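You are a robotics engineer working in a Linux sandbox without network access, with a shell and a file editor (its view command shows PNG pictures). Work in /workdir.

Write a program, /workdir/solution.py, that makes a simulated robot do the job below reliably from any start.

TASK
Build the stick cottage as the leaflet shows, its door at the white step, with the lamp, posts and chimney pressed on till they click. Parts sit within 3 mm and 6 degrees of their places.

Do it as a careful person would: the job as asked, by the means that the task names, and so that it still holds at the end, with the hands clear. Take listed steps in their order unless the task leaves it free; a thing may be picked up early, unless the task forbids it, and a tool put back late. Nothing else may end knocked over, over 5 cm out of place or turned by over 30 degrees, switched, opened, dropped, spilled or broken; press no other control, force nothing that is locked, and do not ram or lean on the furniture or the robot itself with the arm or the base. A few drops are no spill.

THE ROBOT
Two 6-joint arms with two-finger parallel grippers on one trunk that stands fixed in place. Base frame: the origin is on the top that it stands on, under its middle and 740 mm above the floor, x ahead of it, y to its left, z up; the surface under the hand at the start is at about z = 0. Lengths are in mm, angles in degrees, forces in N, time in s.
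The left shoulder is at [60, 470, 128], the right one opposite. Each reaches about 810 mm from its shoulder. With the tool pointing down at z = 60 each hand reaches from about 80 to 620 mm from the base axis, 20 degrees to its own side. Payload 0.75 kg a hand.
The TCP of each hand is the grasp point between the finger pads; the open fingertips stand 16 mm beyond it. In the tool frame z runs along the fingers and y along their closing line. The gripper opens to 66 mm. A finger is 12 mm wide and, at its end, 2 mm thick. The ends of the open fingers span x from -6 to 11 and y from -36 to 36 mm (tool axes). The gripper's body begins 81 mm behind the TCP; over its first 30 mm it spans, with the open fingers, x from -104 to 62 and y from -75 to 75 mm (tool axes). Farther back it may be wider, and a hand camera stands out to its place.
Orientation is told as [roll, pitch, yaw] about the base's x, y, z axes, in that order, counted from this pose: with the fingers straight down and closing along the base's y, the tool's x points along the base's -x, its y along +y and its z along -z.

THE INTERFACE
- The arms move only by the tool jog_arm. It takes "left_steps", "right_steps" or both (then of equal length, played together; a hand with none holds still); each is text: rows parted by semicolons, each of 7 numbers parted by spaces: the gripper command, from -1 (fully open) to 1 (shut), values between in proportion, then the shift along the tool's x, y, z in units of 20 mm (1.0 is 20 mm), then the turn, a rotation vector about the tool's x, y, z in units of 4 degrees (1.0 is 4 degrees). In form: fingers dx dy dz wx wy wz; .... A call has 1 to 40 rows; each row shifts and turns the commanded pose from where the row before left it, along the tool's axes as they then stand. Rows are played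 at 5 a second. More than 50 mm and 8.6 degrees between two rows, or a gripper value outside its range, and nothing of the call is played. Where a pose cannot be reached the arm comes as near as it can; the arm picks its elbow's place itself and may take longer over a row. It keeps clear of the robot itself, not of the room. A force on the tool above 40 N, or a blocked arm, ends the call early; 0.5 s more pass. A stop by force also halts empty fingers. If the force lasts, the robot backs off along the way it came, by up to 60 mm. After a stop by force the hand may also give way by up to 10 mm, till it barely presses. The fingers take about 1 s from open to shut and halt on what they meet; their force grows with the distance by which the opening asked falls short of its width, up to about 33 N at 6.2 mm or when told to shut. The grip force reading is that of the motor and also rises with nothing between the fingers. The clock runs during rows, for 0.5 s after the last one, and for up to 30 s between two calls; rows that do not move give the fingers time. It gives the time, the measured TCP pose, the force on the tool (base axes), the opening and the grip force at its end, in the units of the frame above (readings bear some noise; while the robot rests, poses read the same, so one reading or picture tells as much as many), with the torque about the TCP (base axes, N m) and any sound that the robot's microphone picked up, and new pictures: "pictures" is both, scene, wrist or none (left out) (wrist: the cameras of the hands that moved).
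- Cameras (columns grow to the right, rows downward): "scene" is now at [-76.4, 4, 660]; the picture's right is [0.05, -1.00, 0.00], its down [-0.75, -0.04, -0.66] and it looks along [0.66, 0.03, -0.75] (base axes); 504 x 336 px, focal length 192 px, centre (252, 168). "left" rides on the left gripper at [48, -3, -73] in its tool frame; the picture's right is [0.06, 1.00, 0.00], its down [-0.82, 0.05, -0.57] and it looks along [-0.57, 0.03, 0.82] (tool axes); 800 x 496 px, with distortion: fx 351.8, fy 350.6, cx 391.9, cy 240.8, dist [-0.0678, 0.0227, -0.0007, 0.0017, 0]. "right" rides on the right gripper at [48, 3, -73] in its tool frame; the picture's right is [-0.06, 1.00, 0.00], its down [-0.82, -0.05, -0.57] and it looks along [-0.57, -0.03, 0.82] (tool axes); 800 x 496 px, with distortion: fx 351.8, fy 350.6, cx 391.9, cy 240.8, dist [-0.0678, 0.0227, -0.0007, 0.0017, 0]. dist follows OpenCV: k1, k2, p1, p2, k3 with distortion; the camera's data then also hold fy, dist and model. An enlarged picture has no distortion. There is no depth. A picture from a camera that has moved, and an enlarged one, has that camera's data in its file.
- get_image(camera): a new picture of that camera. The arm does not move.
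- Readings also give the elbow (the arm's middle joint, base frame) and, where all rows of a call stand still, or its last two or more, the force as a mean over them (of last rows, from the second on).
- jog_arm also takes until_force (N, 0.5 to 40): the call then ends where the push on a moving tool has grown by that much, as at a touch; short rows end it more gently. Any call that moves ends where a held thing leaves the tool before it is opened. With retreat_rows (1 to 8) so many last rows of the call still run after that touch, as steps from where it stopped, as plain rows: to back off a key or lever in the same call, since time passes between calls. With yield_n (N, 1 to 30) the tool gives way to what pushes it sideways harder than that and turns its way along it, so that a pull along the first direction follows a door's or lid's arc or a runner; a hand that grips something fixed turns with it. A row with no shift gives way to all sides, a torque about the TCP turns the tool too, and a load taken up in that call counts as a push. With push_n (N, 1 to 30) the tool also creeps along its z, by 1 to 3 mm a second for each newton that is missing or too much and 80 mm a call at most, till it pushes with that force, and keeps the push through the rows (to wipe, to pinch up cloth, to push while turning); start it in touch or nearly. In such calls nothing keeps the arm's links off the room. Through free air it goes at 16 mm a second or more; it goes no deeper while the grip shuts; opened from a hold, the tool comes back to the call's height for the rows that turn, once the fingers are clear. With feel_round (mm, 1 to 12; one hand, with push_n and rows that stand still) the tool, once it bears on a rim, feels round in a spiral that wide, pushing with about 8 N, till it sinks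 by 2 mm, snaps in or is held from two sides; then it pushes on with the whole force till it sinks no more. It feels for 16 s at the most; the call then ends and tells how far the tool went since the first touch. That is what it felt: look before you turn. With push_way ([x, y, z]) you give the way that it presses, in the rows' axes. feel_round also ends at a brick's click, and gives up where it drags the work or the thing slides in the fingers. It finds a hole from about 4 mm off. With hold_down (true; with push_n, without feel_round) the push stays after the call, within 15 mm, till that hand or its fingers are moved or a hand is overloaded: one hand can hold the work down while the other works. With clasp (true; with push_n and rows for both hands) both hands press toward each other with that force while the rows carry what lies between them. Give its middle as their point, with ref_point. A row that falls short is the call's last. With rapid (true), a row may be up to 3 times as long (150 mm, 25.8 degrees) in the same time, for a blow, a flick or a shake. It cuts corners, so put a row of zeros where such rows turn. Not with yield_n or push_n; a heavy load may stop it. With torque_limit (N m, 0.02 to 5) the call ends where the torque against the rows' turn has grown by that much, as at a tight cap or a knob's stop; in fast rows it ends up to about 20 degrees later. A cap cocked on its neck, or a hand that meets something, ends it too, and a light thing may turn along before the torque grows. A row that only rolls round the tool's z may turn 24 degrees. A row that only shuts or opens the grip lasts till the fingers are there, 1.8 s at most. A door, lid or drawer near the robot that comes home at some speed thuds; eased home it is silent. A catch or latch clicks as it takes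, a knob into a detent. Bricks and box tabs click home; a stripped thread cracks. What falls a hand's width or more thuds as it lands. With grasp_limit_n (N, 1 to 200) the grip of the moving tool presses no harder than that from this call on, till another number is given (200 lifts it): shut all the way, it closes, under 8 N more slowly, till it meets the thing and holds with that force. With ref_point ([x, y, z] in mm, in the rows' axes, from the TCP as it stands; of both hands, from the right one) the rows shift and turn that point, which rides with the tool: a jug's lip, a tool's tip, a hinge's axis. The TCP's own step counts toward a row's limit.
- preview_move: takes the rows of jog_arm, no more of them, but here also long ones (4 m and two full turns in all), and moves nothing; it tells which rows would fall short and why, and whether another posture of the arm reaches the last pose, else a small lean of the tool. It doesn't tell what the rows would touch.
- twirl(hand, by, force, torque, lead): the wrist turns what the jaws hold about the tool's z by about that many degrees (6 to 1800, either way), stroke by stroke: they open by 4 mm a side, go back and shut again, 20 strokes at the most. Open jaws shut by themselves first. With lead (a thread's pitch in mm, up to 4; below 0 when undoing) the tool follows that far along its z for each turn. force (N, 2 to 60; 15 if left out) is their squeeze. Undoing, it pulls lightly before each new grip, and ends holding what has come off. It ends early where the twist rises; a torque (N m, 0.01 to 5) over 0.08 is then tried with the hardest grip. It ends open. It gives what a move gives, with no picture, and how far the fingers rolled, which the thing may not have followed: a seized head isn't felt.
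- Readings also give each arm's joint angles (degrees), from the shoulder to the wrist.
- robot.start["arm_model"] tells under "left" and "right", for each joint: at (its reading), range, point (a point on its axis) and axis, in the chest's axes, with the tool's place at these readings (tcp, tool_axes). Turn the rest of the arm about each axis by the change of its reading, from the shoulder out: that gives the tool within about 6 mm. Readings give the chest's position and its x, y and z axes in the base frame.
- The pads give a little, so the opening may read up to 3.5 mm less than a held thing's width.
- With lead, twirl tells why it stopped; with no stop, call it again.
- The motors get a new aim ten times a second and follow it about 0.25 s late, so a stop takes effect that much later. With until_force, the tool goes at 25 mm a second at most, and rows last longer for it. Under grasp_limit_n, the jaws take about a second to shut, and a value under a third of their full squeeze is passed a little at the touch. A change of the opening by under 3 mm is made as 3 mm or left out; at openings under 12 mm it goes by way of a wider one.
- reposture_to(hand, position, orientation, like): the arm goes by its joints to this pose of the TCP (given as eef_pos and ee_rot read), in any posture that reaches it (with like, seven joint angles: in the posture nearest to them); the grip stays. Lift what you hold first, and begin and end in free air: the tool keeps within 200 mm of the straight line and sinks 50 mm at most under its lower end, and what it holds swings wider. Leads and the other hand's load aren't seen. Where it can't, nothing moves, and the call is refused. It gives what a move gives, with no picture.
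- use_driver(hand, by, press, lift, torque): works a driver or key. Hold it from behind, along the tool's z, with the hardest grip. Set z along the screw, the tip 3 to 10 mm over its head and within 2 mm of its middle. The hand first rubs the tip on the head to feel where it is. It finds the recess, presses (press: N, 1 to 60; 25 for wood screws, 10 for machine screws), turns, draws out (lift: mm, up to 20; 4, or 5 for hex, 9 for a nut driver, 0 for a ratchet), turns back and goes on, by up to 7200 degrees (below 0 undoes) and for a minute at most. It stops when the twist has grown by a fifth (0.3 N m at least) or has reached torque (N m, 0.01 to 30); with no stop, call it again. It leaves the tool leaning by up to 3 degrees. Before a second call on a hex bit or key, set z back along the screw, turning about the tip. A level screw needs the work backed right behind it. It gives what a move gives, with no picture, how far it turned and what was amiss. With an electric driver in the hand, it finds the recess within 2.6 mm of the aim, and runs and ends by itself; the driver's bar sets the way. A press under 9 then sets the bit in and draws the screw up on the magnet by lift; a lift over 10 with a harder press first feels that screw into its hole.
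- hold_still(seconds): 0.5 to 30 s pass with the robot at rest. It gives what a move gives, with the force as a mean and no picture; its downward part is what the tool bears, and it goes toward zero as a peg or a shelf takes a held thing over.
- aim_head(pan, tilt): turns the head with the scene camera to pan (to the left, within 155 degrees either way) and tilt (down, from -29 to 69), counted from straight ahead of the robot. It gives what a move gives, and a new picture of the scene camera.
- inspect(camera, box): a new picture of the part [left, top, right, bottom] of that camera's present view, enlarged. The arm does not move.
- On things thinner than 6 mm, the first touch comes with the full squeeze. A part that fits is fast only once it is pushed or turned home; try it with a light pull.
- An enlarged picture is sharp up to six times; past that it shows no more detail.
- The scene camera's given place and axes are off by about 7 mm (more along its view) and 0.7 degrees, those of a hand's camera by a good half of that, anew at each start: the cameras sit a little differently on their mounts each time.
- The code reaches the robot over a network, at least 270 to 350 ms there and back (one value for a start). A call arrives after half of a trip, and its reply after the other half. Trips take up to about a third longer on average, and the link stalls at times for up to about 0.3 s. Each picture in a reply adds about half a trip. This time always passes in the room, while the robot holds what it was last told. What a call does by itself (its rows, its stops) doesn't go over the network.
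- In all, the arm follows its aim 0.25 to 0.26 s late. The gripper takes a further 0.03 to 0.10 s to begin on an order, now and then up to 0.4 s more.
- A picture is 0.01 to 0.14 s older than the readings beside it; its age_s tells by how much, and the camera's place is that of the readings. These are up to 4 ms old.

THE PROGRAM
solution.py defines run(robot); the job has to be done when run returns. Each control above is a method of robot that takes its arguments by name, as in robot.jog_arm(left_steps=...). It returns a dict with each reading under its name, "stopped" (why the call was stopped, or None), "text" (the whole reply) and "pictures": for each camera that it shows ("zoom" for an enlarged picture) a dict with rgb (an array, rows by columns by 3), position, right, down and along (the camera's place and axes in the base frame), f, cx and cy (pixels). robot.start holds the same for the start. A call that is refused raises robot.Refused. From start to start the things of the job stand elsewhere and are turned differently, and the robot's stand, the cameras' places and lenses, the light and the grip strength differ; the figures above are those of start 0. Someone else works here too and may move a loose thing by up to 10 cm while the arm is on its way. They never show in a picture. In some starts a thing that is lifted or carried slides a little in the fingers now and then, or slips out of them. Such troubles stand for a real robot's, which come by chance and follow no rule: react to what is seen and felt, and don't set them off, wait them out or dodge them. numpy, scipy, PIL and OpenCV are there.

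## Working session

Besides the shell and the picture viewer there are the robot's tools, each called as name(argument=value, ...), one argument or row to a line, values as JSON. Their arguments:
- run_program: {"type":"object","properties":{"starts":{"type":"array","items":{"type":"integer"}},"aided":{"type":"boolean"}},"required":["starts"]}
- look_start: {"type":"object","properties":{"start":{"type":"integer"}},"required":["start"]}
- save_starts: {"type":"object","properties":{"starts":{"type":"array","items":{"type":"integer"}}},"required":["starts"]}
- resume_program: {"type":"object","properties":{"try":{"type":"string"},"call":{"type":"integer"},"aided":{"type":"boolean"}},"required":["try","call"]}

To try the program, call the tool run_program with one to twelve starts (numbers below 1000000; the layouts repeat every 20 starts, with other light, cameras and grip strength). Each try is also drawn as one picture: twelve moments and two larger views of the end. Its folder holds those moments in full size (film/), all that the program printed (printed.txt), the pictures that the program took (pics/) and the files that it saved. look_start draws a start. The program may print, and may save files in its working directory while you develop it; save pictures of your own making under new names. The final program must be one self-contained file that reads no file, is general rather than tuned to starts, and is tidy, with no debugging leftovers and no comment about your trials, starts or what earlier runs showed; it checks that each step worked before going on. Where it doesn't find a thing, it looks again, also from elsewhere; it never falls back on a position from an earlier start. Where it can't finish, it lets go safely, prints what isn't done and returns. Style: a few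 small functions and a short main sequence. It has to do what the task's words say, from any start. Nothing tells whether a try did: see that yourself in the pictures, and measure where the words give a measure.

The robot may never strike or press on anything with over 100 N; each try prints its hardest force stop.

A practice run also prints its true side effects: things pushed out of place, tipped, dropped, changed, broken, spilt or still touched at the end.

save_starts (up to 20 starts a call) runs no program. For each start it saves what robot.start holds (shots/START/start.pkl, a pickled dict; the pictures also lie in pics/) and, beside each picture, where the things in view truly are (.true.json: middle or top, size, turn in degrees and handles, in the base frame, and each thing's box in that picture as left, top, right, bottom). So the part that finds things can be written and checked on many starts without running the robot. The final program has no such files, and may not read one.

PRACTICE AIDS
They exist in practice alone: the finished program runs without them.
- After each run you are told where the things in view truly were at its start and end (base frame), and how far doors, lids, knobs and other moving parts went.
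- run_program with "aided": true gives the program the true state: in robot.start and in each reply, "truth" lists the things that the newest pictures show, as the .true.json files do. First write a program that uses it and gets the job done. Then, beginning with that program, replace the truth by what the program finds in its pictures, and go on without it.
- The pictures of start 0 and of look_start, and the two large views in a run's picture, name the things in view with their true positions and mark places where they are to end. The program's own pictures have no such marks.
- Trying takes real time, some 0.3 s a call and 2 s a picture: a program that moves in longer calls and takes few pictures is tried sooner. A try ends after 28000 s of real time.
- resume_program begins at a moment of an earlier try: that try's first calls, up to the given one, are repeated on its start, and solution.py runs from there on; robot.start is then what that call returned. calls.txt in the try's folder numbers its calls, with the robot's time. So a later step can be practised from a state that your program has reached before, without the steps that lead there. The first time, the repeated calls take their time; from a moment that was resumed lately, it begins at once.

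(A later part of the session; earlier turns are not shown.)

```bash
cd /workdir && cat dev/p5_site.py dev/p6_job.py
```

```text
# ---------------------------------------------------------------- the kit and the site

class Kind:
    """How a kind of part is held and put in: the point and the width that the fingers take, how far their tips
    reach past it, the turn after which it looks the same, how deep it goes into its seat, the height under which
    the seat has surely caught it, and if it clicks."""

    def __init__(self, shape, point, width, reach, same, depth, caught, clicks=False, across=0):
        self.shape, self.width, self.depth, self.caught, self.clicks = shape, width, depth, caught, clicks
        self.turns, self.point, self.reach = range(0, 360, same), point, reach
        self.yaws = range(across, 360, min(same, 180))

    def grasp(self, yaw, lean):
        return at(*self.point, yaw) @ twist([0, 0, 0, 0, -lean, 0]) @ DOWN @ at(z=self.reach)


class Part:
    """pose is where it is; place is where it goes, seen from the part that is its base."""

    def __init__(self, name, kind, hand, start, base=None, place=None):
        self.name, self.kind, self.shape, self.hand = name, kind, kind.shape, hand
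        self.pose, self.base, self.place = at(*start, BOARD_TOP), base, place
        self.grasp = self.held = None

    @property
    def goal(self):
        return self.base.pose @ self.place


def kit():
    """The plot, and then the parts in the leaflet's order."""
    lamp = Kind(LAMP, (0, 0, 12.5), 40, 5, same=30, depth=5, caught=8, clicks=True)
    post = Kind(POST, (0, 0, 64), 16, 8, same=90, depth=10, caught=5.5, clicks=True)
    wall = Kind(WALL, (0, 0, 58), 4, 8, same=180, depth=70, caught=64)
    door = Kind(WALL, (0, 0, 58), 4, 8, same=360, depth=70, caught=64)
    cover = Kind(ROOF, (0, 5, 54), 6, 5, same=360, depth=7, caught=4, across=90)
    stack = Kind(CHIMNEY, (0, 0, 18), 18, 8, same=90, depth=9, caught=5, clicks=True)
    corners = {"back right": (45, -45), "front right": (-45, -45), "back left": (45, 45), "front left": (-45, 45)}
    plot = Part("plot", Kind(PLOT, None, 0, 0, same=360, depth=0, caught=0), None, (0, 0))
    roof = Part("roof", cover, "right", (45, -195), plot, at(0, 0, 75.5))
    return [plot,
            Part("lamp", lamp, "right", (-90, -150), plot, at(0, 0, 14)),
            *[Part(name + " post", post, "left", rack, plot, at(*corners[name], 4)) for name, rack in zip(corners, POST_RACKS)],
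            Part("plain wall", wall, "left", WALL_RACKS[0], plot, at(45, 0, 14, -90)),
            Part("left window wall", wall, "left", WALL_RACKS[1], plot, at(0, 45, 14)),
            Part("right window wall", wall, "right", WALL_RACKS[2], plot, at(0, -45, 14, 180)),
            Part("door wall", door, "right", WALL_RACKS[3], plot, at(-45, 0, 14, 90)),
            roof,
            Part("chimney", stack, "right", (-90, -235), roof, at(0, -31, 50.5))]


def find_board(scene):
    """The board's place in the base frame, roughly: the rectangle around the largest patch of blue."""
    patches = cv2.connectedComponents(cv2.dilate(scene.blue.astype(np.uint8), np.ones((15, 15))))[1] * scene.blue
    pixels = np.argwhere(patches == 1 + np.bincount(patches.ravel())[1:].argmax())[:, ::-1]
    middle, _, yaw = cv2.minAreaRect(scene.on_level(pixels, BOARD_TOP)[:, :2].astype(np.float32))
    return at(*middle, 0, (yaw + 45) % 90 - 45)


class Site:
    """What stands where on the board, and the cameras and hands around it."""

    def __init__(self, robot):
        self.robot, self.parts = robot, kit()
        self.plot, *self.todo = self.parts
        self.built = []  #dbg
        self.scene = View(robot.start["pictures"]["scene"])
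        board = find_board(self.scene)
        self.scene.pose = inv(board) @ self.scene.read
        self.hands = {name: Hand(robot, name, inv(board)) for name in ("left", "right")}
        self.hands["left"].other, self.hands["right"].other = self.hands["right"], self.hands["left"]
        for hand in self.hands.values():
            hand.look(self.things())
        for hand in self.hands.values():
            self.stand_by(hand)
            hand.look(self.things())
        closer = enlarge(robot, "scene", self.scene, self.plot.pose[:3, 3], 150)
        ok = locate(closer, self.things()) is not None  #dbg
        print('scene', ok, step(self.scene.pose, closer.pose))  #dbg
        self.scene.pose = closer.pose

    def things(self, but=None):
        return [(RACKS, at())] + [(part.shape, part.pose) for part in self.parts if part is not but]

    def grippers(self, but=None):
        return [(gripper(round(hand.width)), hand.pose) for hand in self.hands.values() if hand is not but]

    def gap(self, points, hand, part=None):
        """How far the points are from the board, the other hand and all things but this part."""
        return min(points[:, 2].min() - BOARD_TOP, *[shape.gap(pose, points) for shape, pose in self.things(part) + self.grippers(hand)])

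    def travel(self, hand, goal, part=None):
        """Goes up, across and down to the goal, high enough to clear everything with this part in the hand."""
        points = gripper(round(hand.width)).points
        if part:
            points = np.vstack([points, moved(part.held, part.shape.points)])
        end = hand.angles_for(goal)
        if end is None:
            raise Trouble(f"the {hand.name} arm does not reach that far")
        for z in range(90, 300, 8):
            across = np.linspace(hand.raised(hand.angles, z), hand.raised(end, z), 25)
            swept = (moved(hand.pose_at(angles), points) for angles in across)
            if all(each[:, 2].min() > 85 and self.gap(each, hand, part) > 12 for each in swept):
                break
        else: print('      no clear way')  #dbg
        return hand.swing(across[0], across[-1], end)

    def stand_by(self, hand):
        """Parks a hand on its own side, from where its camera watches the plot."""
        side = 1 if hand.name == "left" else -1
        post = at(0, 280 * side, 150, -90 * side) @ twist([0, 0, 0, 0, -20, 0]) @ DOWN
        if norm(step(hand.pose, post)) > 20:
            self.travel(hand, post)
            hand.grip(WIDE)
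            hand.look()

    def views(self, hand, centre):
        """Pictures of a point from the working hand, the other hand and the head."""
        hand.other.view.pose = hand.other.pose @ hand.other.eye
        return [hand.look(), enlarge(self.robot, hand.other.name, hand.other.view, centre, 95),
                enlarge(self.robot, "scene", self.scene, centre, 95)]

    def track(self, part, views):
        """Follows the plot or the roof, which slide at a touch."""
        others, fits = self.things(part) + self.grippers(), []
        for doubt in (2, 5):
            fits.append(fit(part.shape, part.pose, [doubt, doubt, 0.01, 0.01, 0.01, 1.5], views, others))
            if fits[-1][1] > 0.5:
                break
        part.pose, share = max(fits, key=lambda each: each[1])
        print('     plot', part.name, six(part.pose)[[0, 1, 5]], len(fits), round(share, 2))  #dbg
        return share

    def spot(self, hand, part, doubt):
        """Measures a part that lies before the hand's camera."""
        view, others = hand.look(), self.things(part) + self.grippers()
        pose, share = fit(part.shape, part.pose, [doubt, doubt, 0.3, 0.5, 0.5, doubt], [view], others)
        wrong = misfit(view, part.shape, pose, others)
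        print('  seen', step(part.pose, pose), round(share, 2), round(wrong, 3))  #dbg
        if share < 0.33 or wrong > 0.05:
            raise Lost("it is not where it was")
        part.pose = pose
        collect('spot', self, part, [view])  #dbg

    def find(self, hand, part):
        """Looks for a part over the board around its last place, with the hand out of the way."""
        self.stand_by(hand)
        view = enlarge(self.robot, "scene", self.scene, part.pose[:3, 3], 170)
        others = self.things(part) + self.grippers()
        turns = [part.pose @ at(yaw=yaw) for yaw in range(0, part.kind.turns.step, 15)]
        fits = [fit(part.shape, pose, [3, 3, 0.01, 0.01, 0.01, 5], [view, hand.look()], others) for pose in search(view, part.shape, turns, others)]
        print('  find', [(six(p)[[0, 1, 5]], round(s, 2)) for p, s in fits])  #dbg
        if not fits:
            raise Trouble("it is nowhere to be seen")
        part.pose = max(fits, key=lambda each: each[1])[0]

    def add(self, part):
        """From now on the part moves with its base, unless it is to bear another."""
        self.todo.remove(part)
        self.built.append((part.name, part.place))  #dbg
        if all(other.base is not part for other in self.todo):
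            self.parts.remove(part)
            part.base.shape = Shape(*part.base.shape.solids, *[moved(part.place, solid) for solid in part.shape.solids])


# ---------------------------------------------------------------- the job

def plan(site, hand, part):
    """The most upright grasp with which the arm reaches the part and its place, and the place as it is then turned."""
    kind = part.kind
    for lean in range(0, 60, 5):
        found = []
        for grasp in (kind.grasp(yaw, lean) for yaw in kind.yaws):
            start = part.pose @ grasp
            if hand.elbow_at(at(z=55) @ start) < 35 or site.gap(moved(start, gripper(kind.width + 20).points), hand, part) < 4:
                continue
            for place in (part.place @ at(yaw=turn) for turn in kind.turns):
                end = part.base.pose @ place @ grasp
                elbow = hand.elbow_at(at(z=kind.depth + 16) @ end)
                if elbow >= 40 and site.gap(moved(end, gripper(kind.width + 12).points), hand, part) > 1:
                    found.append((norm(step(start, end)[3:]) / 90 + end[0, 0] + start[0, 0] / 2 - elbow / 30, grasp, place))
        if found:
            print('=====', part.name, 'lean', lean, 't', hand.reply['time'])  #dbg
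            return min(found, key=lambda each: each[0])[1:]
    raise Trouble("the arm reaches it with no grasp")


def check_grip(hand, part):
    if not max(part.kind.width - 4, 0.6) < hand.width < part.kind.width + 2:
        raise Lost("it is not in the fingers")


def take(site, hand, part):
    """Picks the part up and notes how it sits in the fingers."""
    part.grasp, part.place = plan(site, hand, part)
    hand.grip(part.kind.width + 20)
    above = part.shape.corners[:, 2].max() - part.grasp[2, 3] + 10
    site.travel(hand, at(z=above + 10) @ part.pose @ part.grasp)
    site.spot(hand, part, 3)
    for _ in range(4):
        hand.come_in(at(z=above) @ part.pose @ part.grasp, (0, 0, -1))
        miss = apart(hand.pose, part.pose @ part.grasp)
        if norm(miss[:2]) < 1.2:
            break
    hand.go(at(z=miss[2]) @ hand.pose, pace=6)
    site.spot(hand, part, 1)
    print('  at grasp', step(part.pose @ part.grasp, hand.pose))  #dbg
    hand.grip(0)
    check_grip(hand, part)
    part.pose, share = fit(part.shape, part.pose, [1.5, 1.5, 0.3, 1, 1, 1.5], [hand.look()], site.things(part) + site.grippers())
    part.held = inv(hand.pose) @ part.pose
    print('  held', step(inv(part.grasp), part.held), round(share, 2), 'w', hand.width)  #dbg
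    hand.go(at(z=20) @ hand.pose, pace=6)


def measure(site, hand, part, slide=2):
    """Looks where the part's base is, and how the part has slid and turned between the flat pads."""
    check_grip(hand, part)
    part.pose = hand.pose @ part.held
    views = site.views(hand, moved(part.pose, [0, 0, 10]))
    site.track(part.base, views)
    pads = at(z=-part.kind.reach)
    slid = step(pads, part.held @ part.grasp @ pads) * [1, 0.5, 1, 0, 1, 0]
    expected = hand.pose @ pads @ twist(slid) @ inv(part.grasp @ pads)
    others = site.things(part) + site.grippers()
    part.pose, share = fit(part.shape, expected, [slide, 0.5, slide, 0.6, 3, 0.6], views, others, part.grasp @ pads)
    print('     held change', step(hand.pose @ part.held, part.pose), round(share, 2))  #dbg
    keep(part.name, views, [(part.shape, part.pose), (part.base.shape, part.base.pose)], others)  #dbg
    collect('measure' if slide > 1 else 'in', site, part, views)  #dbg
    part.held = inv(hand.pose) @ part.pose


def off_by(hand, part):
    """How far the held part is from its place, by the arm's readings."""
    return apart(part.goal, hand.pose @ part.held)


def way_in(part):
    """The poses through which a part goes into the mouth of its seat. A wall goes in corner by corner."""
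    top = part.goal @ at(z=part.kind.depth)
    if part.shape is not WALL:
        return [top @ at(z=4), top @ at(z=-7)]
    side = 1 if part.held[0, 0] > 0 else -1
    tilted = [top @ twist([side * x, 0, z, 0, side * 5, 0]) @ at(-side * 40.5) for x, z in ((39, 4), (41.2, -8))]
    return [*tilted, top @ at(z=-12)]


def line_up(site, hand, part):
    """Brings the part just over its seat, till the cameras find it there."""
    def miss():
        return apart(hand.pose @ part.held, way_in(part)[0])

    way = apart(*way_in(part)[:2])[:3]
    change = miss()
    for attempt in range(16):
        hand.come_in(shifted(hand.pose @ part.held, change) @ inv(part.held), way / norm(way))
        limit = np.array([1, 1, 3, 1.3, 1.3, 1.3]) * (0.6 + 0.03 * attempt) * (1 if part.shape in (WALL, ROOF) else 1.4)
        print('   by reading', miss())  #dbg
        if attempt == 0 or (abs(miss()) < limit).all():
            measure(site, hand, part)
            print('   by sight  ', miss())  #dbg
            if attempt and (abs(miss()) < limit).all():
                return
        change = miss() * np.where(abs(miss()) > limit, np.where(abs(miss()) > 2 * limit, 1, 0.75), [0.5, 0.5, 0.5, 0, 0, 0])
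    raise Trouble("the hand does not settle over its seat")


def enter(site, hand, part):
    """Lowers the lined-up part into the mouth of its seat, and stirs it if it hangs on the edge. True if it is in."""
    first, *rest = way_in(part)
    off = at(z=first[2, 3] - part.pose[2, 3]) @ part.pose @ inv(first)
    hand.go(*[off @ pose @ inv(part.held) for pose in rest], pace=2.5)
    print('  in', off_by(hand, part), hand.felt())  #dbg
    for force in (2, 3):
        if off_by(hand, part)[2] > part.kind.caught:
            hand.stir(force)
            print('  STIRRED', off_by(hand, part), hand.felt())  #dbg
    measure(site, hand, part, slide=0.2)
    print('  in by sight', off_by(hand, part))  #dbg
    if part.shape is WALL:
        ends = moved(inv(part.goal) @ part.pose, [(-40.5, 0, 0), (40.5, 0, 0)])
        print('  ends', ends.ravel())  #dbg
        return abs(ends[:, 1]).max() < 2.2 and ends[:, 2].max() < part.kind.depth - 4
    return off_by(hand, part)[2] < part.kind.caught


def press_home(hand, clicks):
    """Presses straight down, harder and harder, till that many clicks hold; then takes the load off again."""
    force = 0
    while hand.clicks < clicks and force < 35:
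        if not hand.press(force, force + 4.5):
            return
        force += 4.5
        print('  press', force, hand.pose[:3, 3], hand.felt())  #dbg
    while force > 5:
        hand.press(force, max(force - 9, 4.5))
        force = max(force - 9, 4.5)
        print('  ease', force, hand.pose[:3, 3], hand.felt())  #dbg


def put(site, hand, part):
    """Carries the held part to its place, seats it and lets go."""
    site.travel(hand, at(z=8) @ way_in(part)[0] @ inv(part.held), part)
    clicks = hand.clicks + 1
    for _ in range(6):
        check_grip(hand, part)
        line_up(site, hand, part)
        if enter(site, hand, part):
            if part.shape is not ROOF:
                hand.go(part.goal @ at(z=part.shape is WALL) @ inv(part.held), pace=5 if part.shape is WALL else 2.5)
            print('  down', off_by(hand, part), hand.felt())  #dbg
            if part.kind.clicks:
                press_home(hand, clicks)
            elif off_by(hand, part)[2] < 4:
                break
        if hand.clicks >= clicks:
            break
        print('  AGAIN')  #dbg
        hand.go(at(z=part.kind.depth + 10 - off_by(hand, part)[2]) @ hand.pose, pace=4)
    else:
        raise Trouble("it does not go into its seat")
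    hand.grip(part.kind.width + 12)
    part.pose, part.held = part.goal, None
    hand.go(hand.pose @ at(z=-45), pace=8)


def confirm(site, hand, part):
    """Whether the part is seen to sit at its place."""
    views = site.views(hand, moved(part.pose, [0, 0, 30]))
    site.track(part.base, views)
    pose, share = fit(part.shape, part.goal, [1.5, 1.5, 2, 1.5, 1.5, 2], views, site.things(part) + site.grippers())
    print('  FINAL', part.name, step(part.goal, pose), round(share, 2))  #dbg
    part.pose = part.goal
    keep(part.name + ' final', views, [(part.shape, pose), (part.base.shape, part.base.pose)], site.things(part) + site.grippers())  #dbg
    collect('final', site, part, views)  #dbg
    if part.name in ('roof', 'chimney'): truth(site, ('roof', 'chim', 'plot'))  #dbg
    return True


def build_in(site, part):
    hand = site.hands[part.hand]
    site.stand_by(hand.other)
    for _ in range(4):
        try:
            take(site, hand, part)
            put(site, hand, part)
            if confirm(site, hand, part):
                return site.add(part)
        except Lost as lost:
            print('  LOST', part.name, lost)  #dbg
            truth(site, (part.name.split()[-1],))  #dbg
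            site.find(hand, part)
    raise Trouble("it could not be put in place")


def run(robot):
    site = Site(robot)
    try:
        while site.todo:
            build_in(site, site.todo[0])
    except Trouble as trouble:
        print(f"Stopped at the {site.todo[0].name}: {trouble}. Not built in:", ", ".join(part.name for part in site.todo))
    for hand in site.hands.values():
        site.stand_by(hand)
```

```bash
cd /workdir && ./lg 028_start15 028_start4; ls runs/028_start15 | tail -50
```

```text
##### 028_start15
 | scene True [2.4 -10.1 2.0 -0.8 -0.2 -0.3]
lamp lean 0 t 17.4: seen 0.5 0.0 seen 0.51 0.0 |  0.5 w 38.6 <2/2> in [-1.1 0.1 1.5] {held change [0.18 -0.13 -0.12 -0.74 -0.34 -0.02] 0.39} p4 p9(2.1,2.5) p14(-1.2,-2.2) p18 !snap p22(-0.1,2.9) FINAL [0.0 -0.1 -1.1 -0.3 -0.0 -0.0] 0.45
back right post lean 10 t 92.8: seen 0.73 0.0 seen 0.67 0.0 |  0.62 w 15.2 <2/2> in [-0.4 -0.2 4.5] p4(0.3,-2.5) p9(2.0,-6.2) p14(-3.2,5.7) p18(3.9,-6.9) p22(-3.9,6.2) !snap p27(2.0,-1.9) FINAL [0.2 -0.1 -1.3 -0.1 0.3 -1.8] 0.72
front right post lean 0 t 158.9: seen 0.75 0.0 seen 0.77 0.0 |  0.81 w 15.2 <5/3> in [0.0 0.5 3.0] p4(-0.3,3.8) p9(0.1,-3.2) !snap p14(1.9,-7.2) FINAL [-0.4 -0.1 -1. -0.2 0.5 -0.7] 0.75
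back left post lean 0 t 231.8: seen 0.85 0.0 seen 0.8 0.0 |  0.82 w 15.2 <2/2> in [0.5 -0.9 6.8] STIRRED [-3.2 -0.5 0.1] p4(0.1,4.1) p9(1.5,-3.4) p14(-0.9,1.9) !snap p18(1.1,-2.1) FINAL [0.1 -0.1 -1.3 -0.1 0.0 -0.5] 0.71
front left post lean 0 t 300.3: seen 0.87 0.0 seen 0.8 0.0 |  0.83 w 15.2 {held change [-1.97 -0.54 -1.97 -0.49 2.44 0.28] 0.66} <3/2> in [-1.1 0.3 4.2] p4(-1.0,3.1) p9(1.2,-3.4) !snap p14 FINAL [-1.5 0.1 -1.0 -0.1 1. 0.9] 0.67
plain wall lean 0 t 365.8: seen 0.99 0.0 seen 0.97 0.0 |  0.91 w 2.9 <5/3> in [0.5 1.4 57.1] FINAL [0.9 -0.1 -0.7 0.1 -0.3 0.1] 0.9
left window wall lean 0 t 438.6: seen 0.99 0.0 seen 0.97 0.0 |  0.96 w 1.9 <5/2> in [-1.5 2. 56.4] FINAL [0.6 0.1 -1.2 0.2 0.1 0.1 ] 0.99
right window wall lean 0 t 519.0: seen 1.0 0.0 seen 1.0 0.0 |  0.98 w 1.9 <6/4> in [-1.1 -1.8 58.9] FINAL [0.4 -0.8 -0.4 -0.7 -0.3 0.0] 0.99
door wall lean 0 t 600.7: seen 0.99 0.0 seen 1.0 0.004 |  0.97 w 2.9 <5/3> in [-0.6 -1.9 57.7] FINAL [-0.2 0.4 -0.3 0.3 -0.1 0.4] 1.0
roof lean 0 t 673.3: seen 0.68 0.001 seen 0.69 0.001 |  0.74 w 5.1 <3/2> in [0.0 0.5 0.5] FINAL [0.6 0.6 -0.6 -0.3 -1.6 0.1] 0.61 | truth [('cottage plot', [210.0, -15.0, 29.0], -89.0, 0), ('cottage roof', [209.0, -14.0, 125.0], -89.0, 0), ('chimney stack', [124.0, -255.0, 34.0], -90.0, 0)]
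chimney lean 0 t 730.1: seen 0.89 0.0 seen 0.85 0.0 |  0.88 w 16.8 {plot roof [-4.96 4.09 1.14] 2 0.38} {plot roof [-4.89 3.52 1.18] 2 0.39} <2/2> in [-0.7 1.2 3.2] {plot roof [-4.85 -1.99 0.85] 2 0.41} p4(2.4,9.3) !pop p9(-0.0,5.7) !snap p14(-1.1,2.6) p18(-0.8,-2.4) p22(1.6,3.5) !snap p27(-1.7,-3.3) !pop, pop | AGAIN {plot roof [-4.51 1.38 0.31] 2 0.34} {plot roof [2.46 -3.79 0.76] 2 0.31} {plot roof [3.77 -4.93 1.17] 2 0.27} {plot roof [4.2 -4.74 0.56] 2 0.32} <4/4> in [-0.6 1.5 7.9] STIRRED [-1.1 0.7 7.8] STIRRED [-1.8 1.7 8.0] {plot roof [2.93 -5.5 0.52] 2 0.31} | AGAIN {plot roof [-0.11 -4.32 0.41] 2 0.3} {plot roof [5.77 -5.07 1.34] 2 0.29} {plot roof [6.05 -4.68 1.39] 2 0.3} <4/3> in [-0.6 1.2 8.0] STIRRED [-1. 0.7 8.0] STIRRED [-1.9 1.1 8.1] {plot roof [5.26 -5.63 0.94] 2 0.32} | AGAIN {plot roof [7.85 -4.46 1.49] 2 0.3} {plot roof [8.42 -4.44 0.88] 2 0.34} <3/2> in [-0.7 1.0 7.9] STIRRED [-0.8 0.5 7.9] STIRRED [-1.3 0.6 7.9] {plot roof [7.55 -4.35 1.32] 2 0.3} | AGAIN {plot roof [4.69 -4.9 1.05] 2 0.35} {plot roof [4.98 -5.54 1.33] 2 0.29} <2/2> in [-0.5 2.5 8.0] STIRRED [-1.4 1.5 8.0] STIRRED [-1.5 2.6 8.1] {plot roof [3.93 -5.5 0.98] 2 0.34} | AGAIN {plot roof [7.07 -4.68 1.41] 2 0.29} {plot roof [8.25 -4.76 1.65] 2 0.32} {plot roof [8.91 -4.58 1.09] 2 0.33} <4/3> in [-0.9 0.6 8.2] STIRRED [-0.9 1.2 8.2] STIRRED [-1.2 0.9 8.1] {plot roof [8.34 -5.38 0.75] 2 0.29} | AGAIN | Stopped at the chimney: it does not go into its seat. Not built in: chimney
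##### 028_start4
 | scene True [-4.4 7.8 -14.6 0.7 0.1 0.0]
lamp lean 20 t 16.3: seen 0.5 0.0 seen 0.39 0.0 |  0.43 w 38.1 {held change [-1.1 -1.16 1.68 -4.24 3.2 -0.13] 0.46} <3/2> in [0.1 1.5 2.] {held change [0.1 0.15 0.22 0.26 -0.06 0.01] 0.37} p4 p9 !snap p14 FINAL [0.5 0.5 -1.4 1.1 -0.6 -0.2] 0.49
back right post lean 5 t 82.9: seen 0.85 0.0 seen 0.79 0.0 |  0.77 w 15.2 <2/2> in [-0.0 -0.4 1.3] p4(4.2,-2.9) p9(-0.8,1.8) p14(-2.6,3.2) !snap p18(7.0,-10.3) FINAL [0.2 -0.1 -1.0 -0.3 -0.1 -1.2] 0.79
front right post lean 0 t 142.6: seen 0.8 0.0 seen 0.75 0.0 |  0.77 w 15.2 <3/2> in [-0.6 -0.7 6.8] STIRRED [-4.8 -1.6 0.9] p4(1.6,-7.8) p9 p14(1.8,-1.1) p18 p22(-1.6,1.2) !snap p27 FINAL [-0.5 0.4 -1.1 0.2 0.4 -1.6] 0.79
back left post lean 0 t 211.0: seen 0.84 0.0 seen 0.79 0.0 |  0.79 w 15.2 <3/3> in [-0.9 -1.6 8.2] STIRRED [-2.8 -2.2 0.9] p4 p9(-0.6,2.0) p14 !snap p18(2.8,-1.9) FINAL [0.4 -0.3 -0.9 -0.4 -0.1 -0.2] 0.75
front left post lean 0 t 277.8: seen 0.76 0.0 seen 0.74 0.0 |  0.77 w 15.2 <2/2> in [0.1 -1.2 8.1] STIRRED [-3.7 -2.1 0.9] p4 p9 p14 p18(-2.0,1.2) p22 !snap p27 FINAL [-0.9 -0.1 -0.8 -0.2 0.6 0.9] 0.72
plain wall lean 0 t 343.4: seen 0.98 0.0 seen 1.0 0.0 |  0.93 w 2.8 <3/2> in [-0.2 1.3 59.8] FINAL [-0.4 0.4 -0.5 0.5 -0.0 -0.0] 0.99
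left window wall lean 0 t 401.0: seen 1.0 0.0 seen 1.0 0.0 |  0.95 w 1.9 <2/2> in [-1.4 0.3 57.5] FINAL [0.7 0.2 -1. -0.3 -0.1 -0.1] 0.98
right window wall lean 25 t 465.7: seen 0.91 0.0 seen 1.0 0.0 |  0.89 w 2.8 {held change [2.1 -0.4 -0.66 -0.11 -1.83 -0.4 ] 0.92} <2/2> in [-1.3 -1.4 57.3] FINAL [0.1 -0.7 -0.1 -0.1 -0.3 -0.1] 0.96
door wall lean 25 t 517.7: seen 1.0 0.0 seen 0.95 0.0 |  0.84 w 2.8 <3/2> in [-0.6 -2.5 54.2] | AGAIN <3/2> in [-1.0 -2.0 55.5] | AGAIN <4/2> in [-0.8 -2.1 55.9] FINAL [-0.4 0.4 -0.9 0.1 -0. 0.3] 0.94
roof lean 30 t 642.4: seen 0.62 0.0 seen 0.75 0.009 |  0.78 w 5.0 <5/3> in [-0.6 0.5 0.4] FINAL [0.5 -0.8 -0.2 0.2 -1.1 -0.4 ] 0.63 | truth [('cottage plot', [347.0, 69.0, 29.0], -84.0, 0), ('cottage roof', [347.0, 68.0, 125.0], -84.0, 0), ('chimney stack', [274.0, -155.0, 34.0], -90.0, 0)]
chimney lean 25 t 704.1: seen 0.9 0.0 seen 0.8 0.0 |  0.78 w 17.4 {held change [-0.34 0.08 -0.06 -1.53 0.29 1.95] 0.71} <4/2> in [0.2 0.3 7.9] STIRRED [-2.3 -0.8 6.8] STIRRED [-0.1 -0.5 7.7] | AGAIN <3/2> in [-0.8 0.5 7.9] STIRRED [-3.0 0.3 7.8] !pop STIRRED [-3.0 0.3 8.7] | AGAIN <2/2> in [-1.0 0.7 1.8] p4(3.4,2.2) p9(1.9,2.6) !snap p14(-4.8,-6.2) p18(2.8,3.2) p22 p27 p32(-6.3,-5.8) !pop p36(1.2,3.0) !pop, pop | AGAIN !snap, snap {plot roof [-9.9 -15.66 3.49] 2 0.34} {plot roof [-4.14 -19.04 2.06] 2 0.24} {plot roof [-6.15 -21.93 -0.64] 2 0.29} {plot roof [-5.19 -24.23 -1.68] 2 0.29} {plot roof [-5.07 -27.11 -1.56] 2 0.27} {plot roof [-9.33 -30.01 -1.6 ] 2 0.23} {plot roof [-1.08 -33.19 -0.77] 2 0.25} {plot roof [7.8 -24.19 0.51] 2 0.24} {plot roof [10.13 -26.8 1.42] 2 0.21} {plot roof [6.4 -19.27 1.15] 2 0.27} {plot roof [11.4 -22.64 -0.94] 2 0.25} <16/11> | Stopped at the chimney: the hand does not settle over its seat. Not built in: chimney
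k022_plain_wall.jpg
k023_plain_wall.jpg
k024_plain_wall.jpg
k025_plain_wall.jpg
k026_plain_wall_final.jpg
k027_left_window_wall.jpg
k028_left_window_wall.jpg
k029_left_window_wall.jpg
k030_left_window_wall_final.jpg
k031_right_window_wall.jpg
k032_right_window_wall.jpg
k033_right_window_wall.jpg
k034_right_window_wall.jpg
k035_right_window_wall.jpg
k036_right_window_wall_final.jpg
k037_door_wall.jpg
k038_door_wall.jpg
k039_door_wall.jpg
k040_door_wall.jpg
k041_door_wall_final.jpg
k042_roof.jpg
k043_roof.jpg
k044_roof.jpg
k045_roof_final.jpg
k046_chimney.jpg
k047_chimney.jpg
k048_chimney.jpg
k049_chimney.jpg
k050_chimney.jpg
k051_chimney.jpg
k052_chimney.jpg
k053_chimney.jpg
k054_chimney.jpg
k055_chimney.jpg
k056_chimney.jpg
k057_chimney.jpg
k058_chimney.jpg
k059_chimney.jpg
k060_chimney.jpg
k061_chimney.jpg
k062_chimney.jpg
k063_chimney.jpg
k064_chimney.jpg
k065_chimney.jpg
k066_chimney.jpg
k067_chimney.jpg
pics
printed.txt
sets.pkl
solution.py
```

```bash
cd /workdir && sed -n '/===== chimney/,$p' runs/028_start15/printed.txt | head -60; echo; sed -n '/===== chimney/,$p' runs/028_start4/printed.txt | head -90
```

```text
===== chimney lean 0 t 730.1
  seen [ 0.11 -0.15 -0.11  0.   -0.16  0.1 ] 0.89 0.0
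  seen [-0.05  0.04 -0.01  0.29  0.02 -0.12] 0.85 0.0
  at grasp [-1.55 -0.5  -0.29  0.01  0.16 -0.24]
  held [ 0.09 -0.61  0.48 -0.09  0.01  0.44] 0.88 w 16.8
   by reading [-0.08 -2.13 -1.35 -0.37  0.07  0.33]
     plot roof [-4.96  4.09  1.14] 2 0.38
     held change [ 0.02 -0.   -1.18 -1.33 -0.11 -0.23] 0.69
   by sight   [-0.96 -3.06 -0.04  0.97  0.21  0.88]
   by reading [0.48 0.31 2.34 1.07 0.2  0.83]
     plot roof [-4.89  3.52  1.18] 2 0.39
     held change [ 0.07  0.18  0.06  0.39 -0.16  0.09] 0.67
   by sight   [ 0.61 -0.46  2.45  0.68  0.34  0.78]
  in [-0.74  1.21  3.24 -0.57 -0.34 -0.78] [0.26 0.76 2.27]
     plot roof [-4.85 -1.99  0.85] 2 0.41
     held change [-0.03 -0.12 -0.02 -0.27  0.13 -0.15] 0.71
  in by sight [-0.56  6.6   3.18 -0.84 -0.22 -0.62]
  down [-0.32  1.61  2.11  0.49 -0.14  0.06] [1.66 9.54 2.18]
  press 4.5 [ -4.58 -29.59 156.73] [2.35 9.29 4.89]
      !! 785.6 None ['heard: pop'] w 16.8
  press 9.0 [ -2.17 -28.64 156.11] [-0.02  5.74  6.93]
      !! 787.3 None ['heard: snap'] w 16.8
  press 13.5 [ -1.78 -27.41 155.5 ] [-1.08  2.59 10.  ]
  press 18.0 [ -1.79 -27.21 155.3 ] [-0.79 -2.37 10.62]
  press 22.5 [ -1.92 -27.02 154.87] [ 1.59  3.47 15.56]
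      !! 792.4 None ['heard: snap'] w 16.8
  press 27.0 [ -2.02 -27.45 154.08] [-1.71 -3.32 17.38]
  ease 18.0 [ -2.13 -27.74 154.29] [-0.88 -3.25  7.86]
      !! 795.9 None ['heard: pop, pop'] w 16.8
  ease 9.0 [ -2.78 -30.13 155.32] [ 0.09 -1.16  1.02]
  ease 4.5 [ -3.02 -30.01 155.39] [0.94 4.73 2.29]
  AGAIN
   by reading [-0.08 -2.87  2.73 -0.41 -0.05  0.27]
     plot roof [-4.51  1.38  0.31] 2 0.34
     held change [-0.1   0.    0.02 -0.11  0.16 -0.1 ] 0.72
   by sight   [ 0.04  0.54  2.72 -0.29 -0.21 -0.16]
   by reading [-0.47  0.54  1.   -0.18  0.19 -0.22]
     plot roof [ 2.46 -3.79  0.76] 2 0.31
     held change [ 0.07  0.02  0.   -0.01 -0.15 -0.08] 0.72
   by sight   [ 6.69 -4.69  1.04 -0.18  0.33  0.31]
   by reading [-0.37 -0.59  0.08 -0.21  0.22  0.41]
     plot roof [ 3.77 -4.93  1.17] 2 0.27
     held change [-0.06 -0.03  0.03  0.02  0.19  0.03] 0.73
   by sight   [ 1.16 -1.72  0.05 -0.24  0.04  0.78]
   by reading [ 0.39  0.42  1.05 -0.03 -0.07  0.77]
     plot roof [ 4.2  -4.74  0.56] 2 0.32
     held change [ 0.04 -0.01 -0.01 -0.06 -0.19 -0.16] 0.69
   by sight   [0.49 0.63 1.13 0.05 0.11 0.32]
  in [-0.64  1.52  7.94  0.65 -0.33 -0.22] [ 2.78  2.89 10.81]
  STIRRED [-1.14  0.73  7.85  0.67 -0.34 -0.51] [ 0.89 -0.47  7.88]
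  STIRRED [-1.75  1.69  8.04  0.77 -0.34 -0.41] [ 2.01  1.97 10.2 ]
     plot roof [ 2.93 -5.5   0.52] 2 0.31
     held change [-0.01 -0.04  0.15  0.07  0.17  0.02] 0.76
  in by sight [-0.48  2.52  8.21  0.87 -0.16 -0.34]
  AGAIN
   by reading [-3.36 -2.04 -0.38 -0.5   0.33 -0.24]
     plot roof [-0.11 -4.32  0.41] 2 0.3
     held change [-0.02 -0.04 -0.04 -0.15 -0.21  0.27] 0.73
   by sight   [-6.53 -0.77 -0.36 -0.34  0.56 -0.62]
   by reading [ 0.65  0.39  0.32 -0.11  0.46 -0.53]

===== chimney lean 25 t 704.1
  seen [-0.21  0.15  0.15  0.51 -0.06  0.22] 0.9 0.0
  seen [ 0.01 -0.03 -0.17  0.32  0.01 -0.06] 0.8 0.0
  at grasp [-0.13 -1.43 -0.5   0.27  0.28  0.14]
  held [-0.01 -0.14 -0.28  1.43 -0.12 -1.48] 0.78 w 17.4
   by reading [-0.41 -0.57  4.38  0.34 -0.7   0.21]
     plot roof [-16.55 -11.88   5.91] 2 0.5
     held change [-0.34  0.08 -0.06 -1.53  0.29  1.95] 0.71
   by sight   [-0.39 -1.53  4.38  1.86 -0.87 -1.88]
   by reading [-0.03 -1.    1.39  0.92 -0.52 -0.67]
   by reading [ 1.06 -0.92  1.26  0.64 -0.8  -0.77]
   by reading [-0.54  0.24  0.17  0.74 -0.8  -0.68]
     plot roof [-16.63 -12.05   5.86] 2 0.5
     held change [ 0.06 -0.08  0.   -0.08 -0.05 -0.03] 0.71
   by sight   [-0.54  0.23  0.17  0.85 -0.74 -0.75]
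  in [ 0.25  0.31  7.94 -0.14  0.31  0.6 ] [6.83 8.8  6.52]
  STIRRED [-2.28 -0.76  6.76 -0.64  0.26  1.2 ] [-0.94 -1.99 -2.57]
  STIRRED [-0.13 -0.46  7.72 -0.33 -0.    0.98] [3.39 4.72 2.04]
     plot roof [-16.71 -13.09   5.92] 2 0.49
     held change [ 0.17 -0.03 -0.03 -0.07 -0.12 -0.47] 0.74
  in by sight [-0.02  0.51  7.64 -0.41 -0.12  0.47]
  AGAIN
   by reading [-2.26 -0.52 -2.09 -0.4   0.14  0.16]
     plot roof [-17.15 -13.12   5.71] 2 0.49
     held change [-0.05 -0.01  0.09  0.07 -0.01  0.4 ] 0.69
   by sight   [-2.75 -0.61 -2.26 -0.47  0.16 -0.45]
   by reading [ 0.58 -0.96 -2.2  -0.76  0.05 -0.57]
   by reading [ 0.09 -0.44 -0.62 -0.78  0.42 -0.5 ]
     plot roof [-17.12 -13.11   5.75] 1 0.51
     held change [-0.03 -0.03  0.04  0.07  0.09 -0.01] 0.72
   by sight   [ 0.33 -0.41 -0.75 -0.85  0.3  -0.44]
  in [-0.85  0.49  7.94  1.45 -0.65  0.42] [6.57 8.51 4.45]
  STIRRED [-3.05  0.32  7.79  1.16 -0.77  1.08] [-1.59 -1.07 -1.12]
      !! 794.1 None ['heard: pop'] w 17.4
  STIRRED [-2.99  0.26  8.7   1.25 -0.67  1.02] [2.62 3.12 0.32]
     plot roof [-18.83 -12.9    4.79] 1 0.51
     held change [ 0.31  0.02 -0.09 -0.14 -0.32 -0.7 ] 0.76
  in by sight [-0.36  0.18  8.61  1.14 -1.03  1.28]
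  AGAIN
   by reading [-3.53 -0.38 -3.05 -0.04  0.27  0.27]
     plot roof [-18.81 -12.87   4.83] 1 0.52
     held change [-0.18 -0.04  0.14  0.15  0.18  0.52] 0.73
   by sight   [-3.26 -0.29 -3.24 -0.17  0.08 -0.22]
   by reading [ 0.38 -0.38 -1.07 -0.37  0.17 -0.35]
     plot roof [-18.78 -12.92   4.82] 1 0.52
     held change [-0.02  0.06 -0.    0.09 -0.02  0.12] 0.72
   by sight   [ 0.46 -0.52 -1.11 -0.44  0.19 -0.5 ]
  in [-0.96  0.73  1.78  0.42 -0.21  0.44] [ 7.86 10.75  2.43]
     plot roof [-18.92 -12.05   4.23] 2 0.47
     held change [ 0.14 -0.03 -0.09 -0.17 -0.05 -0.51] 0.77
  in by sight [-0.38 -0.17  1.61  0.24 -0.27  0.52]
  down [-0.89 -0.54  1.58  0.04 -0.08  0.11] [-4.21 -6.77 -0.64]
  press 4.5 [-19.04 -40.75 157.07] [3.41 2.2  7.4 ]
  press 9.0 [-19.01 -39.93 156.89] [ 1.87  2.57 12.6 ]
      !! 819.5 None ['heard: snap'] w 17.4
  press 13.5 [-18.48 -39.04 155.79] [-4.75 -6.17 16.65]
  press 18.0 [-18.59 -39.26 155.67] [ 2.76  3.22 22.8 ]
  press 22.5 [-18.47 -39.16 155.68] [-0.05  0.33 25.85]
  press 27.0 [-18.45 -39.06 155.58] [ 0.43 -0.55 28.96]
  press 31.5 [-18.46 -39.17 155.56] [-6.31 -5.85 27.55]
      !! 827.7 None ['heard: pop'] w 17.4
  press 36.0 [-18.38 -39.82 155.32] [ 1.17  3.02 34.6 ]
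  ease 27.0 [-18.28 -39.82 155.32] [-1.18 -2.36 24.96]
  ease 18.0 [-18.2  -39.82 155.21] [ 3.24  3.26 21.54]
  ease 9.0 [-17.53 -39.27 155.18] [-0.74 -0.54 11.54]
      !! 834.1 None ['heard: pop, pop'] w 17.4
  ease 4.5 [-16.89 -36.88 155.58] [ 2.49  3.4  10.01]
  AGAIN
      !! 836.4 None ['heard: snap, snap'] w 17.4
   by reading [-4.33  0.41 -2.75 -0.26  0.02  0.71]
     plot roof [ -9.9  -15.66   3.49] 2 0.34
     held change [-0.18 -0.05  0.58 -0.21  0.37  0.53] 0.72
   by sight   [ 4.5  -3.21 -3.35 -0.04 -0.33 -0.56]
   by reading [-0.15 -0.08 -0.31  0.07 -0.4  -0.39]
     plot roof [ -4.14 -19.04   2.06] 2 0.24
     held change [ 0.06 -0.09  0.12  0.08 -0.1  -0.08] 0.75
   by sight   [ 4.76 -3.42 -0.49 -0.02 -0.3  -1.72]
   by reading [ 1.14  0.84 -2.42 -0.03 -0.14 -0.65]
   by reading [-0.64 -0.57 -0.92 -0.13 -0.23 -0.59]
     plot roof [ -6.15 -21.93  -0.64] 2 0.29
     held change [ 0.    0.02  0.    0.08 -0.18  0.32] 0.73
   by sight   [-4.02 -3.55 -0.94 -0.23 -0.06 -3.58]
   by reading [-0.02 -0.39  0.05 -0.35 -0.02 -0.12]
     plot roof [ -5.19 -24.23  -1.68] 2 0.29
     held change [ 0.1   0.01 -0.33 -0.44 -0.14 -0.28] 0.66
   by sight   [ 0.25 -2.69  0.58  0.11  0.1  -0.86]
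   by reading [ 0.17  0.09  3.19  0.22  0.2  -0.8 ]
   by reading [ 1.49 -0.53 -0.74  0.02  0.21 -1.  ]
   by reading [ 0.03 -0.03  0.9   0.21  0.11 -0.95]
     plot roof [ -5.07 -27.11  -1.56] 2 0.27
```

View /workdir/runs/028_start15/k047_chimney.jpg

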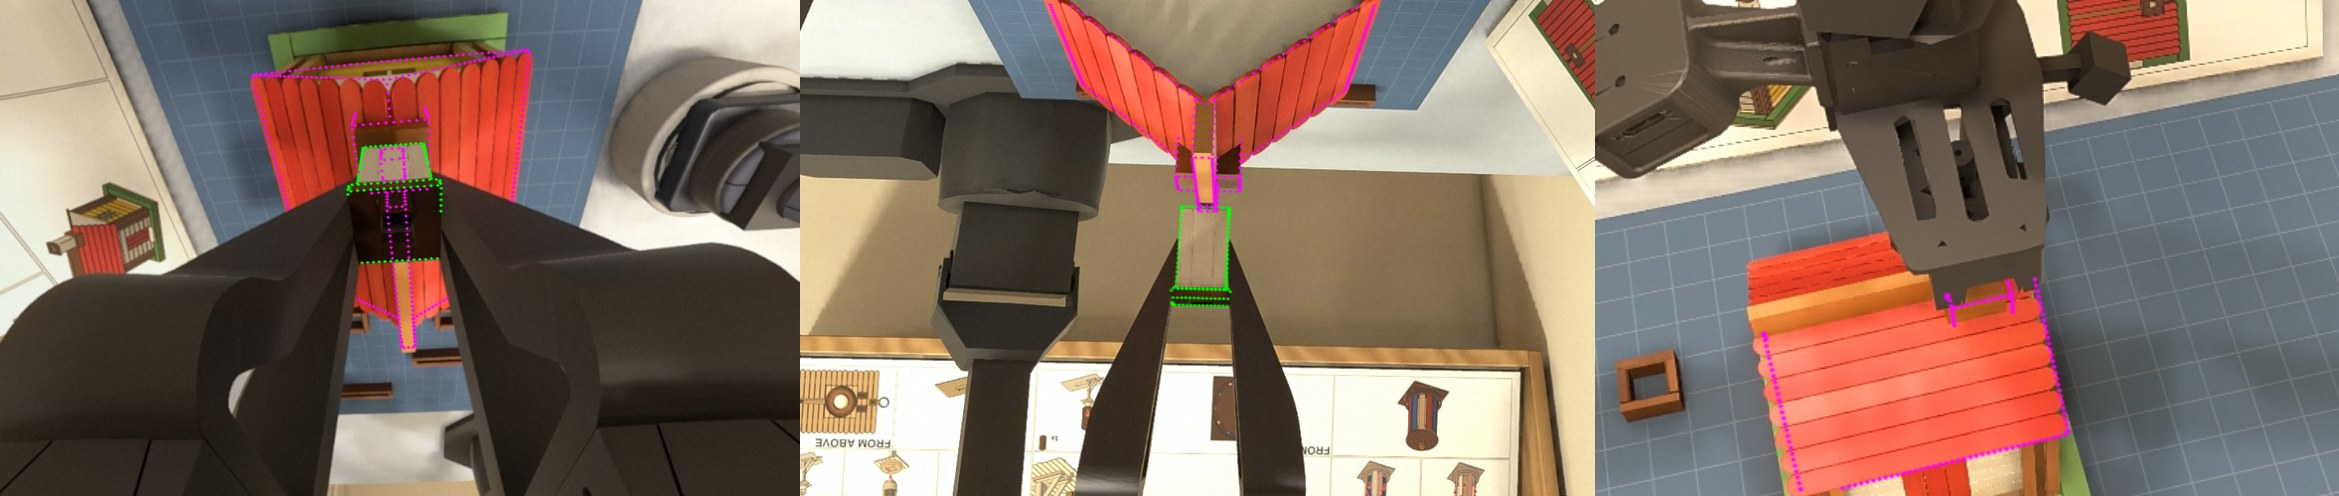

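```bash
cd /workdir && head -20 runs/028_start4/calls.txt; tail -3 runs/028_start4/calls.txt; cat dev/x3.py; grep -n "def press" -A22 runs/025_start15/solution.py; for s in 15 3 4; do sed -n '/===== chimney/,$p' runs/025_start$s/printed.txt | grep -v "by reading\|held change" | head -60; done
```

```text
1 0.4 s get_image
2 1.2 s get_image
3 6.9 s jog_arm
4 8.3 s jog_arm
5 8.6 s get_image
6 9.2 s get_image
7 14.9 s jog_arm
8 16.3 s jog_arm
9 16.6 s get_image
10 17.1 s get_image
11 17.9 s inspect
12 24.3 s jog_arm
13 27.7 s jog_arm
14 28.0 s get_image
15 32.5 s jog_arm
16 34.7 s jog_arm
17 35.0 s get_image
18 37.2 s jog_arm
19 37.5 s get_image
20 39.7 s jog_arm
499 926.9 s jog_arm
500 928.9 s jog_arm
501 929.2 s get_image


def run(robot):
    def say(tag, a):
        T = robot.get_image(camera='scene')
        print(tag, a.get('time'), a.get('right_contact_force'), a.get('right_eef_pos'), [l for l in (a['text'] + '\n' + T['text']).split('\n') if 'heard' in l],
              [(t['name'].split()[-1], t['centre'], t['tilt']) for t in T['truth'] if t['name'].split()[-1] in ('post', 'roof', 'stack')])
    say('start', robot.start)
    say('still', robot.hold_still(seconds=2))
    for k in range(5):
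        say('up', robot.jog_arm(right_steps='1 0 0 -0.1 0 0 0; 1 0 0 -0.1 0 0 0; 1 0 0 0 0 0 0'))
607:    def press(self, start, end):
608-        return self.push(np.linspace([0, 0, -start], [0, 0, -end], 2 + int(abs(end - start) / 3)))
609-
610-    def stir(self, force):
611-        """Pulls the fingertips to all sides in turn."""
612-        turn = np.linspace(0, 4 * np.pi, 17)
613-        return self.push(np.c_[np.cos(turn), np.sin(turn), 0 * turn] * force * np.minimum(turn, turn[::-1]).clip(0, 1)[:, None])
614-
615-
616-class Trouble(Exception):
617-    """The job can't go on."""
618-
619-
620-class Lost(Trouble):
621-    """The part isn't where it was thought to be."""
622-
623-
624-# ---------------------------------------------------------------- dev hooks
625-import pickle
626-np.set_printoptions(precision=2, suppress=True, linewidth=200)
627-LOG = []
628-def overlay(view,items,others=(),scale=1,crop=None,size=None):
629-    I=cv2.resize(view.rgb.astype(np.uint8),None,fx=scale,fy=scale,interpolation=cv2.INTER_CUBIC); allp=[]
===== chimney lean 0 t 786.6
  seen [ 0.14 -0.08 -0.04  0.   -0.11  0.11] 0.88 0.0
  seen [-0.09 -0.02 -0.14  0.22  0.13 -0.19] 0.86 0.0
  at grasp [ 0.21  0.12 -0.73  0.14  0.21 -0.47]
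  held [ 0.13  0.4  -0.27  0.32 -0.08 -0.01] 0.78 w 17.0
     plot [-8.86  9.57  0.05] 0.53
   by sight   [ 0.92 -0.54  3.36  1.81  0.18 -0.05]
     plot [-8.98  9.66  0.02] 0.53
   by sight   [ 0.45  0.54 -0.46 -1.18  0.47  0.04]
  in [-0.23  0.49  6.19  1.19 -0.56 -0.03] [1.5, 2.2, 8.0]
  STIRRED [-1.68 -0.14  1.1   0.71 -0.44 -0.1 ] [-1.0, -2.4, 0.6]
     plot [-10.13   9.42  -0.75] 0.5
  in by sight [-0.46 -0.13  0.75 -0.23 -0.06  0.81]
  down [-0.17  0.84 -0.1   0.13  0.01 -0.05] [1.8, 6.1, 0.6]
  press 8 [-0.06  0.02 -0.92  0.33 -0.   -0.12] [2.8, 9.5, 6.2]
  press 15 [ 0.04 -0.08 -1.12  0.34 -0.   -0.22] [1.0, 4.2, 8.0]
      !! 862.4 None ['heard: pop, pop'] w 17.0
  press 21 [-0.1  -0.54 -1.53  0.23  0.11 -0.12] [0.0, 5.2, 13.3]
      !! 864.1 None ['heard: snap'] w 17.0
  press 26 [-0.38 -2.09 -2.19 -0.27  0.14 -0.05] [-0.5, 2.6, 16.9]
     plot [-10.35   8.67  -0.62] 0.51
  FINAL chimney [-0.08 -1.74 -1.89 -0.42  0.11 -0.08] 0.77
  truth [('cottage plot', [204.0, -11.0, 29.0], -90.0, 0), ('cottage roof', [204.0, -13.0, 125.0], -91.0, 0), ('chimney stack', [203.0, -44.0, 160.0], -91.0, 0)]
===== chimney lean 0 t 801.8
  seen [0.05 0.05 0.16 0.02 0.21 0.08] 0.93 0.0
  seen [-0.07  0.08 -0.05 -0.26 -0.1  -0.06] 0.94 0.0
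  at grasp [-0.63  0.38 -0.14  0.35  0.3  -0.82]
  held [-0.04 -0.13  0.2  -0.69 -0.09 -0.29] 0.92 w 16.7
     plot [-7.86  3.59  2.51] 0.4
   by sight   [-3.33  0.5   5.49 -0.29 -0.23 -0.09]
     plot [-8.31  3.59  2.5 ] 0.43
   by sight   [ 0.48 -0.5  -0.08 -0.09 -0.84 -0.19]
  in [-0.39  1.08  8.3   0.4   0.65  0.16] [6.9, 7.0, 5.4]
  STIRRED [-2.08 -1.99  6.7   0.2   0.64  0.15] [1.3, 1.6, 0.7]
  STIRRED [-2.59 -1.09  7.32  0.4   0.65  0.25] [0.3, -0.3, 0.3]
     plot [-11.45   3.12   1.27] 0.38
  in by sight [ 1.47 -0.51  7.67  0.26  0.46  1.6 ]
  AGAIN
     plot [-11.33   3.06   1.3 ] 0.38
   by sight   [-1.36 -1.02  2.77  0.31 -0.17 -0.18]
     plot [-11.36   3.07   1.2 ] 0.37
   by sight   [-0.14  0.59 -1.05  2.34  0.3  -0.38]
     plot [-11.27   2.97   1.26] 0.38
   by sight   [-0.49  0.12 -1.04 -1.71 -0.12  0.3 ]
     plot [-11.45   3.03   1.12] 0.38
   by sight   [-0.41 -0.11 -2.33 -0.35  0.44 -0.12]
  in [ 0.02  2.19  8.08  0.85 -0.43  0.08] [3.8, 2.5, 11.5]
  STIRRED [-0.11  0.66  0.84  0.35 -0.14  0.17] [2.6, 3.5, 1.9]
     plot [-11.71   3.47   0.67] 0.38
  in by sight [ 0.29 -0.15  0.52 -0.01  0.04  0.83]
  down [-0.58 -0.09 -0.47  0.09  0.25  0.32] [1.8, 3.3, 3.3]
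  press 8 [-0.78 -0.24 -0.68 -0.01  0.25  0.32] [-1.0, -2.4, 5.8]
  press 15 [-0.88 -0.34 -0.97 -0.01  0.25  0.32] [2.9, 1.8, 15.5]
      !! 919.0 None ['heard: snap'] w 16.7
  press 21 [-0.58 -0.44 -1.9  -0.21  0.25  0.32] [2.0, 0.4, 19.6]
     plot [-12.13   3.75   0.36] 0.36
  FINAL chimney [ 0.17 -0.51 -1.47 -0.05 -0.14  0.24] 0.83
  truth [('cottage plot', [353.0, -66.0, 29.0], -89.0, 0), ('cottage roof', [352.0, -66.0, 125.0], -89.0, 0), ('chimney stack', [352.0, -97.0, 160.0], -89.0, 0)]
===== chimney lean 30 t 790.8
  seen [-0.35  0.04  0.2   0.51 -0.05 -0.02] 0.94 0.0
  seen [ 0.07  0.12 -0.21 -0.13 -0.02  0.09] 0.82 0.0
  at grasp [-1.37 -0.22  0.71 -0.42  0.07 -0.09]
  held [ 0.22 -1.83 -0.06  1.58 -0.55  0.27] 0.72 w 17.7
     plot [-6.44 -0.49  3.06] 0.39
   by sight   [-1.29 -0.71  7.74  1.74 -0.71  0.11]
     plot [-6.37 -1.04  2.29] 0.42
   by sight   [ 0.08 -0.05  0.22  1.75 -0.58 -0.22]
     plot [-6.5  -1.16  2.12] 0.41
   by sight   [ 0.06 -0.41  0.03  0.42 -0.16 -0.23]
  in [-0.35  0.83  7.29 -0.14 -0.12  0.24] [8.3, 10.6, 4.3]
  STIRRED [-1.81  1.57  6.73  0.25 -0.31  0.51] [9.2, 10.6, 5.0]
  STIRRED [-0.65 -0.9   8.51  0.05 -0.23  0.57] [-2.6, -3.8, -2.1]
     plot [-6.51 -0.61  1.73] 0.41
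  in by sight [-0.52 -1.46  8.36 -0.23 -0.09  0.35]
  AGAIN
     plot [-6.58 -0.6   1.58] 0.42
   by sight   [-0.93 -1.4  -3.68 -0.58  0.57 -0.45]
     plot [-6.56 -0.55  1.66] 0.41
   by sight   [ 0.41 -0.85  0.05 -2.16  0.38  0.42]
     plot [-6.6  -0.58  1.6 ] 0.42
   by sight   [ 0.57  0.3  -0.48  1.21  0.14  0.05]
  in [-0.79  0.01  6.49 -0.93 -0.34 -0.11] [9.3, 11.5, 4.2]
  STIRRED [-2.56 -1.04  3.62 -1.34 -0.19  0.38] [-2.0, -3.6, -3.2]
     plot [-8.19 -0.91  1.67] 0.44
  in by sight [-1.16 -0.71  3.77 -1.37  0.22 -0.01]
  down [ 0.98  1.64  0.26  0.5  -0.03 -0.35] [7.5, 11.9, 3.3]
  press 8 [ 0.68  1.11  0.35  0.4  -0.04 -0.15] [4.8, 7.9, 5.3]
  press 15 [ 0.4  -1.06  0.4  -0.09 -0.23 -0.04] [5.3, 8.9, 13.1]
      !! 892.0 None ['heard: pop'] w 17.4
  press 21 [ 0.34 -2.01 -0.   -0.19 -0.33  0.01] [2.9, 5.9, 17.7]
      !! 893.6 None ['heard: snap, pop'] w 17.4
  press 26 [ 0.23 -2.29 -1.13 -0.39 -0.33  0.02] [4.5, 8.4, 23.3]
     plot [-7.79 -0.93  2.14] 0.39
  FINAL chimney [ 0.15 -2.03 -1.29 -0.3  -0.07 -0.51] 0.78
  truth [('cottage plot', [355.0, 79.0, 29.0], -88.0, 0), ('cottage roof', [355.0, 77.0, 125.0], -87.0, 0), ('chimney stack', [357.0, 46.0, 160.0], -87.0, 0)]
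```

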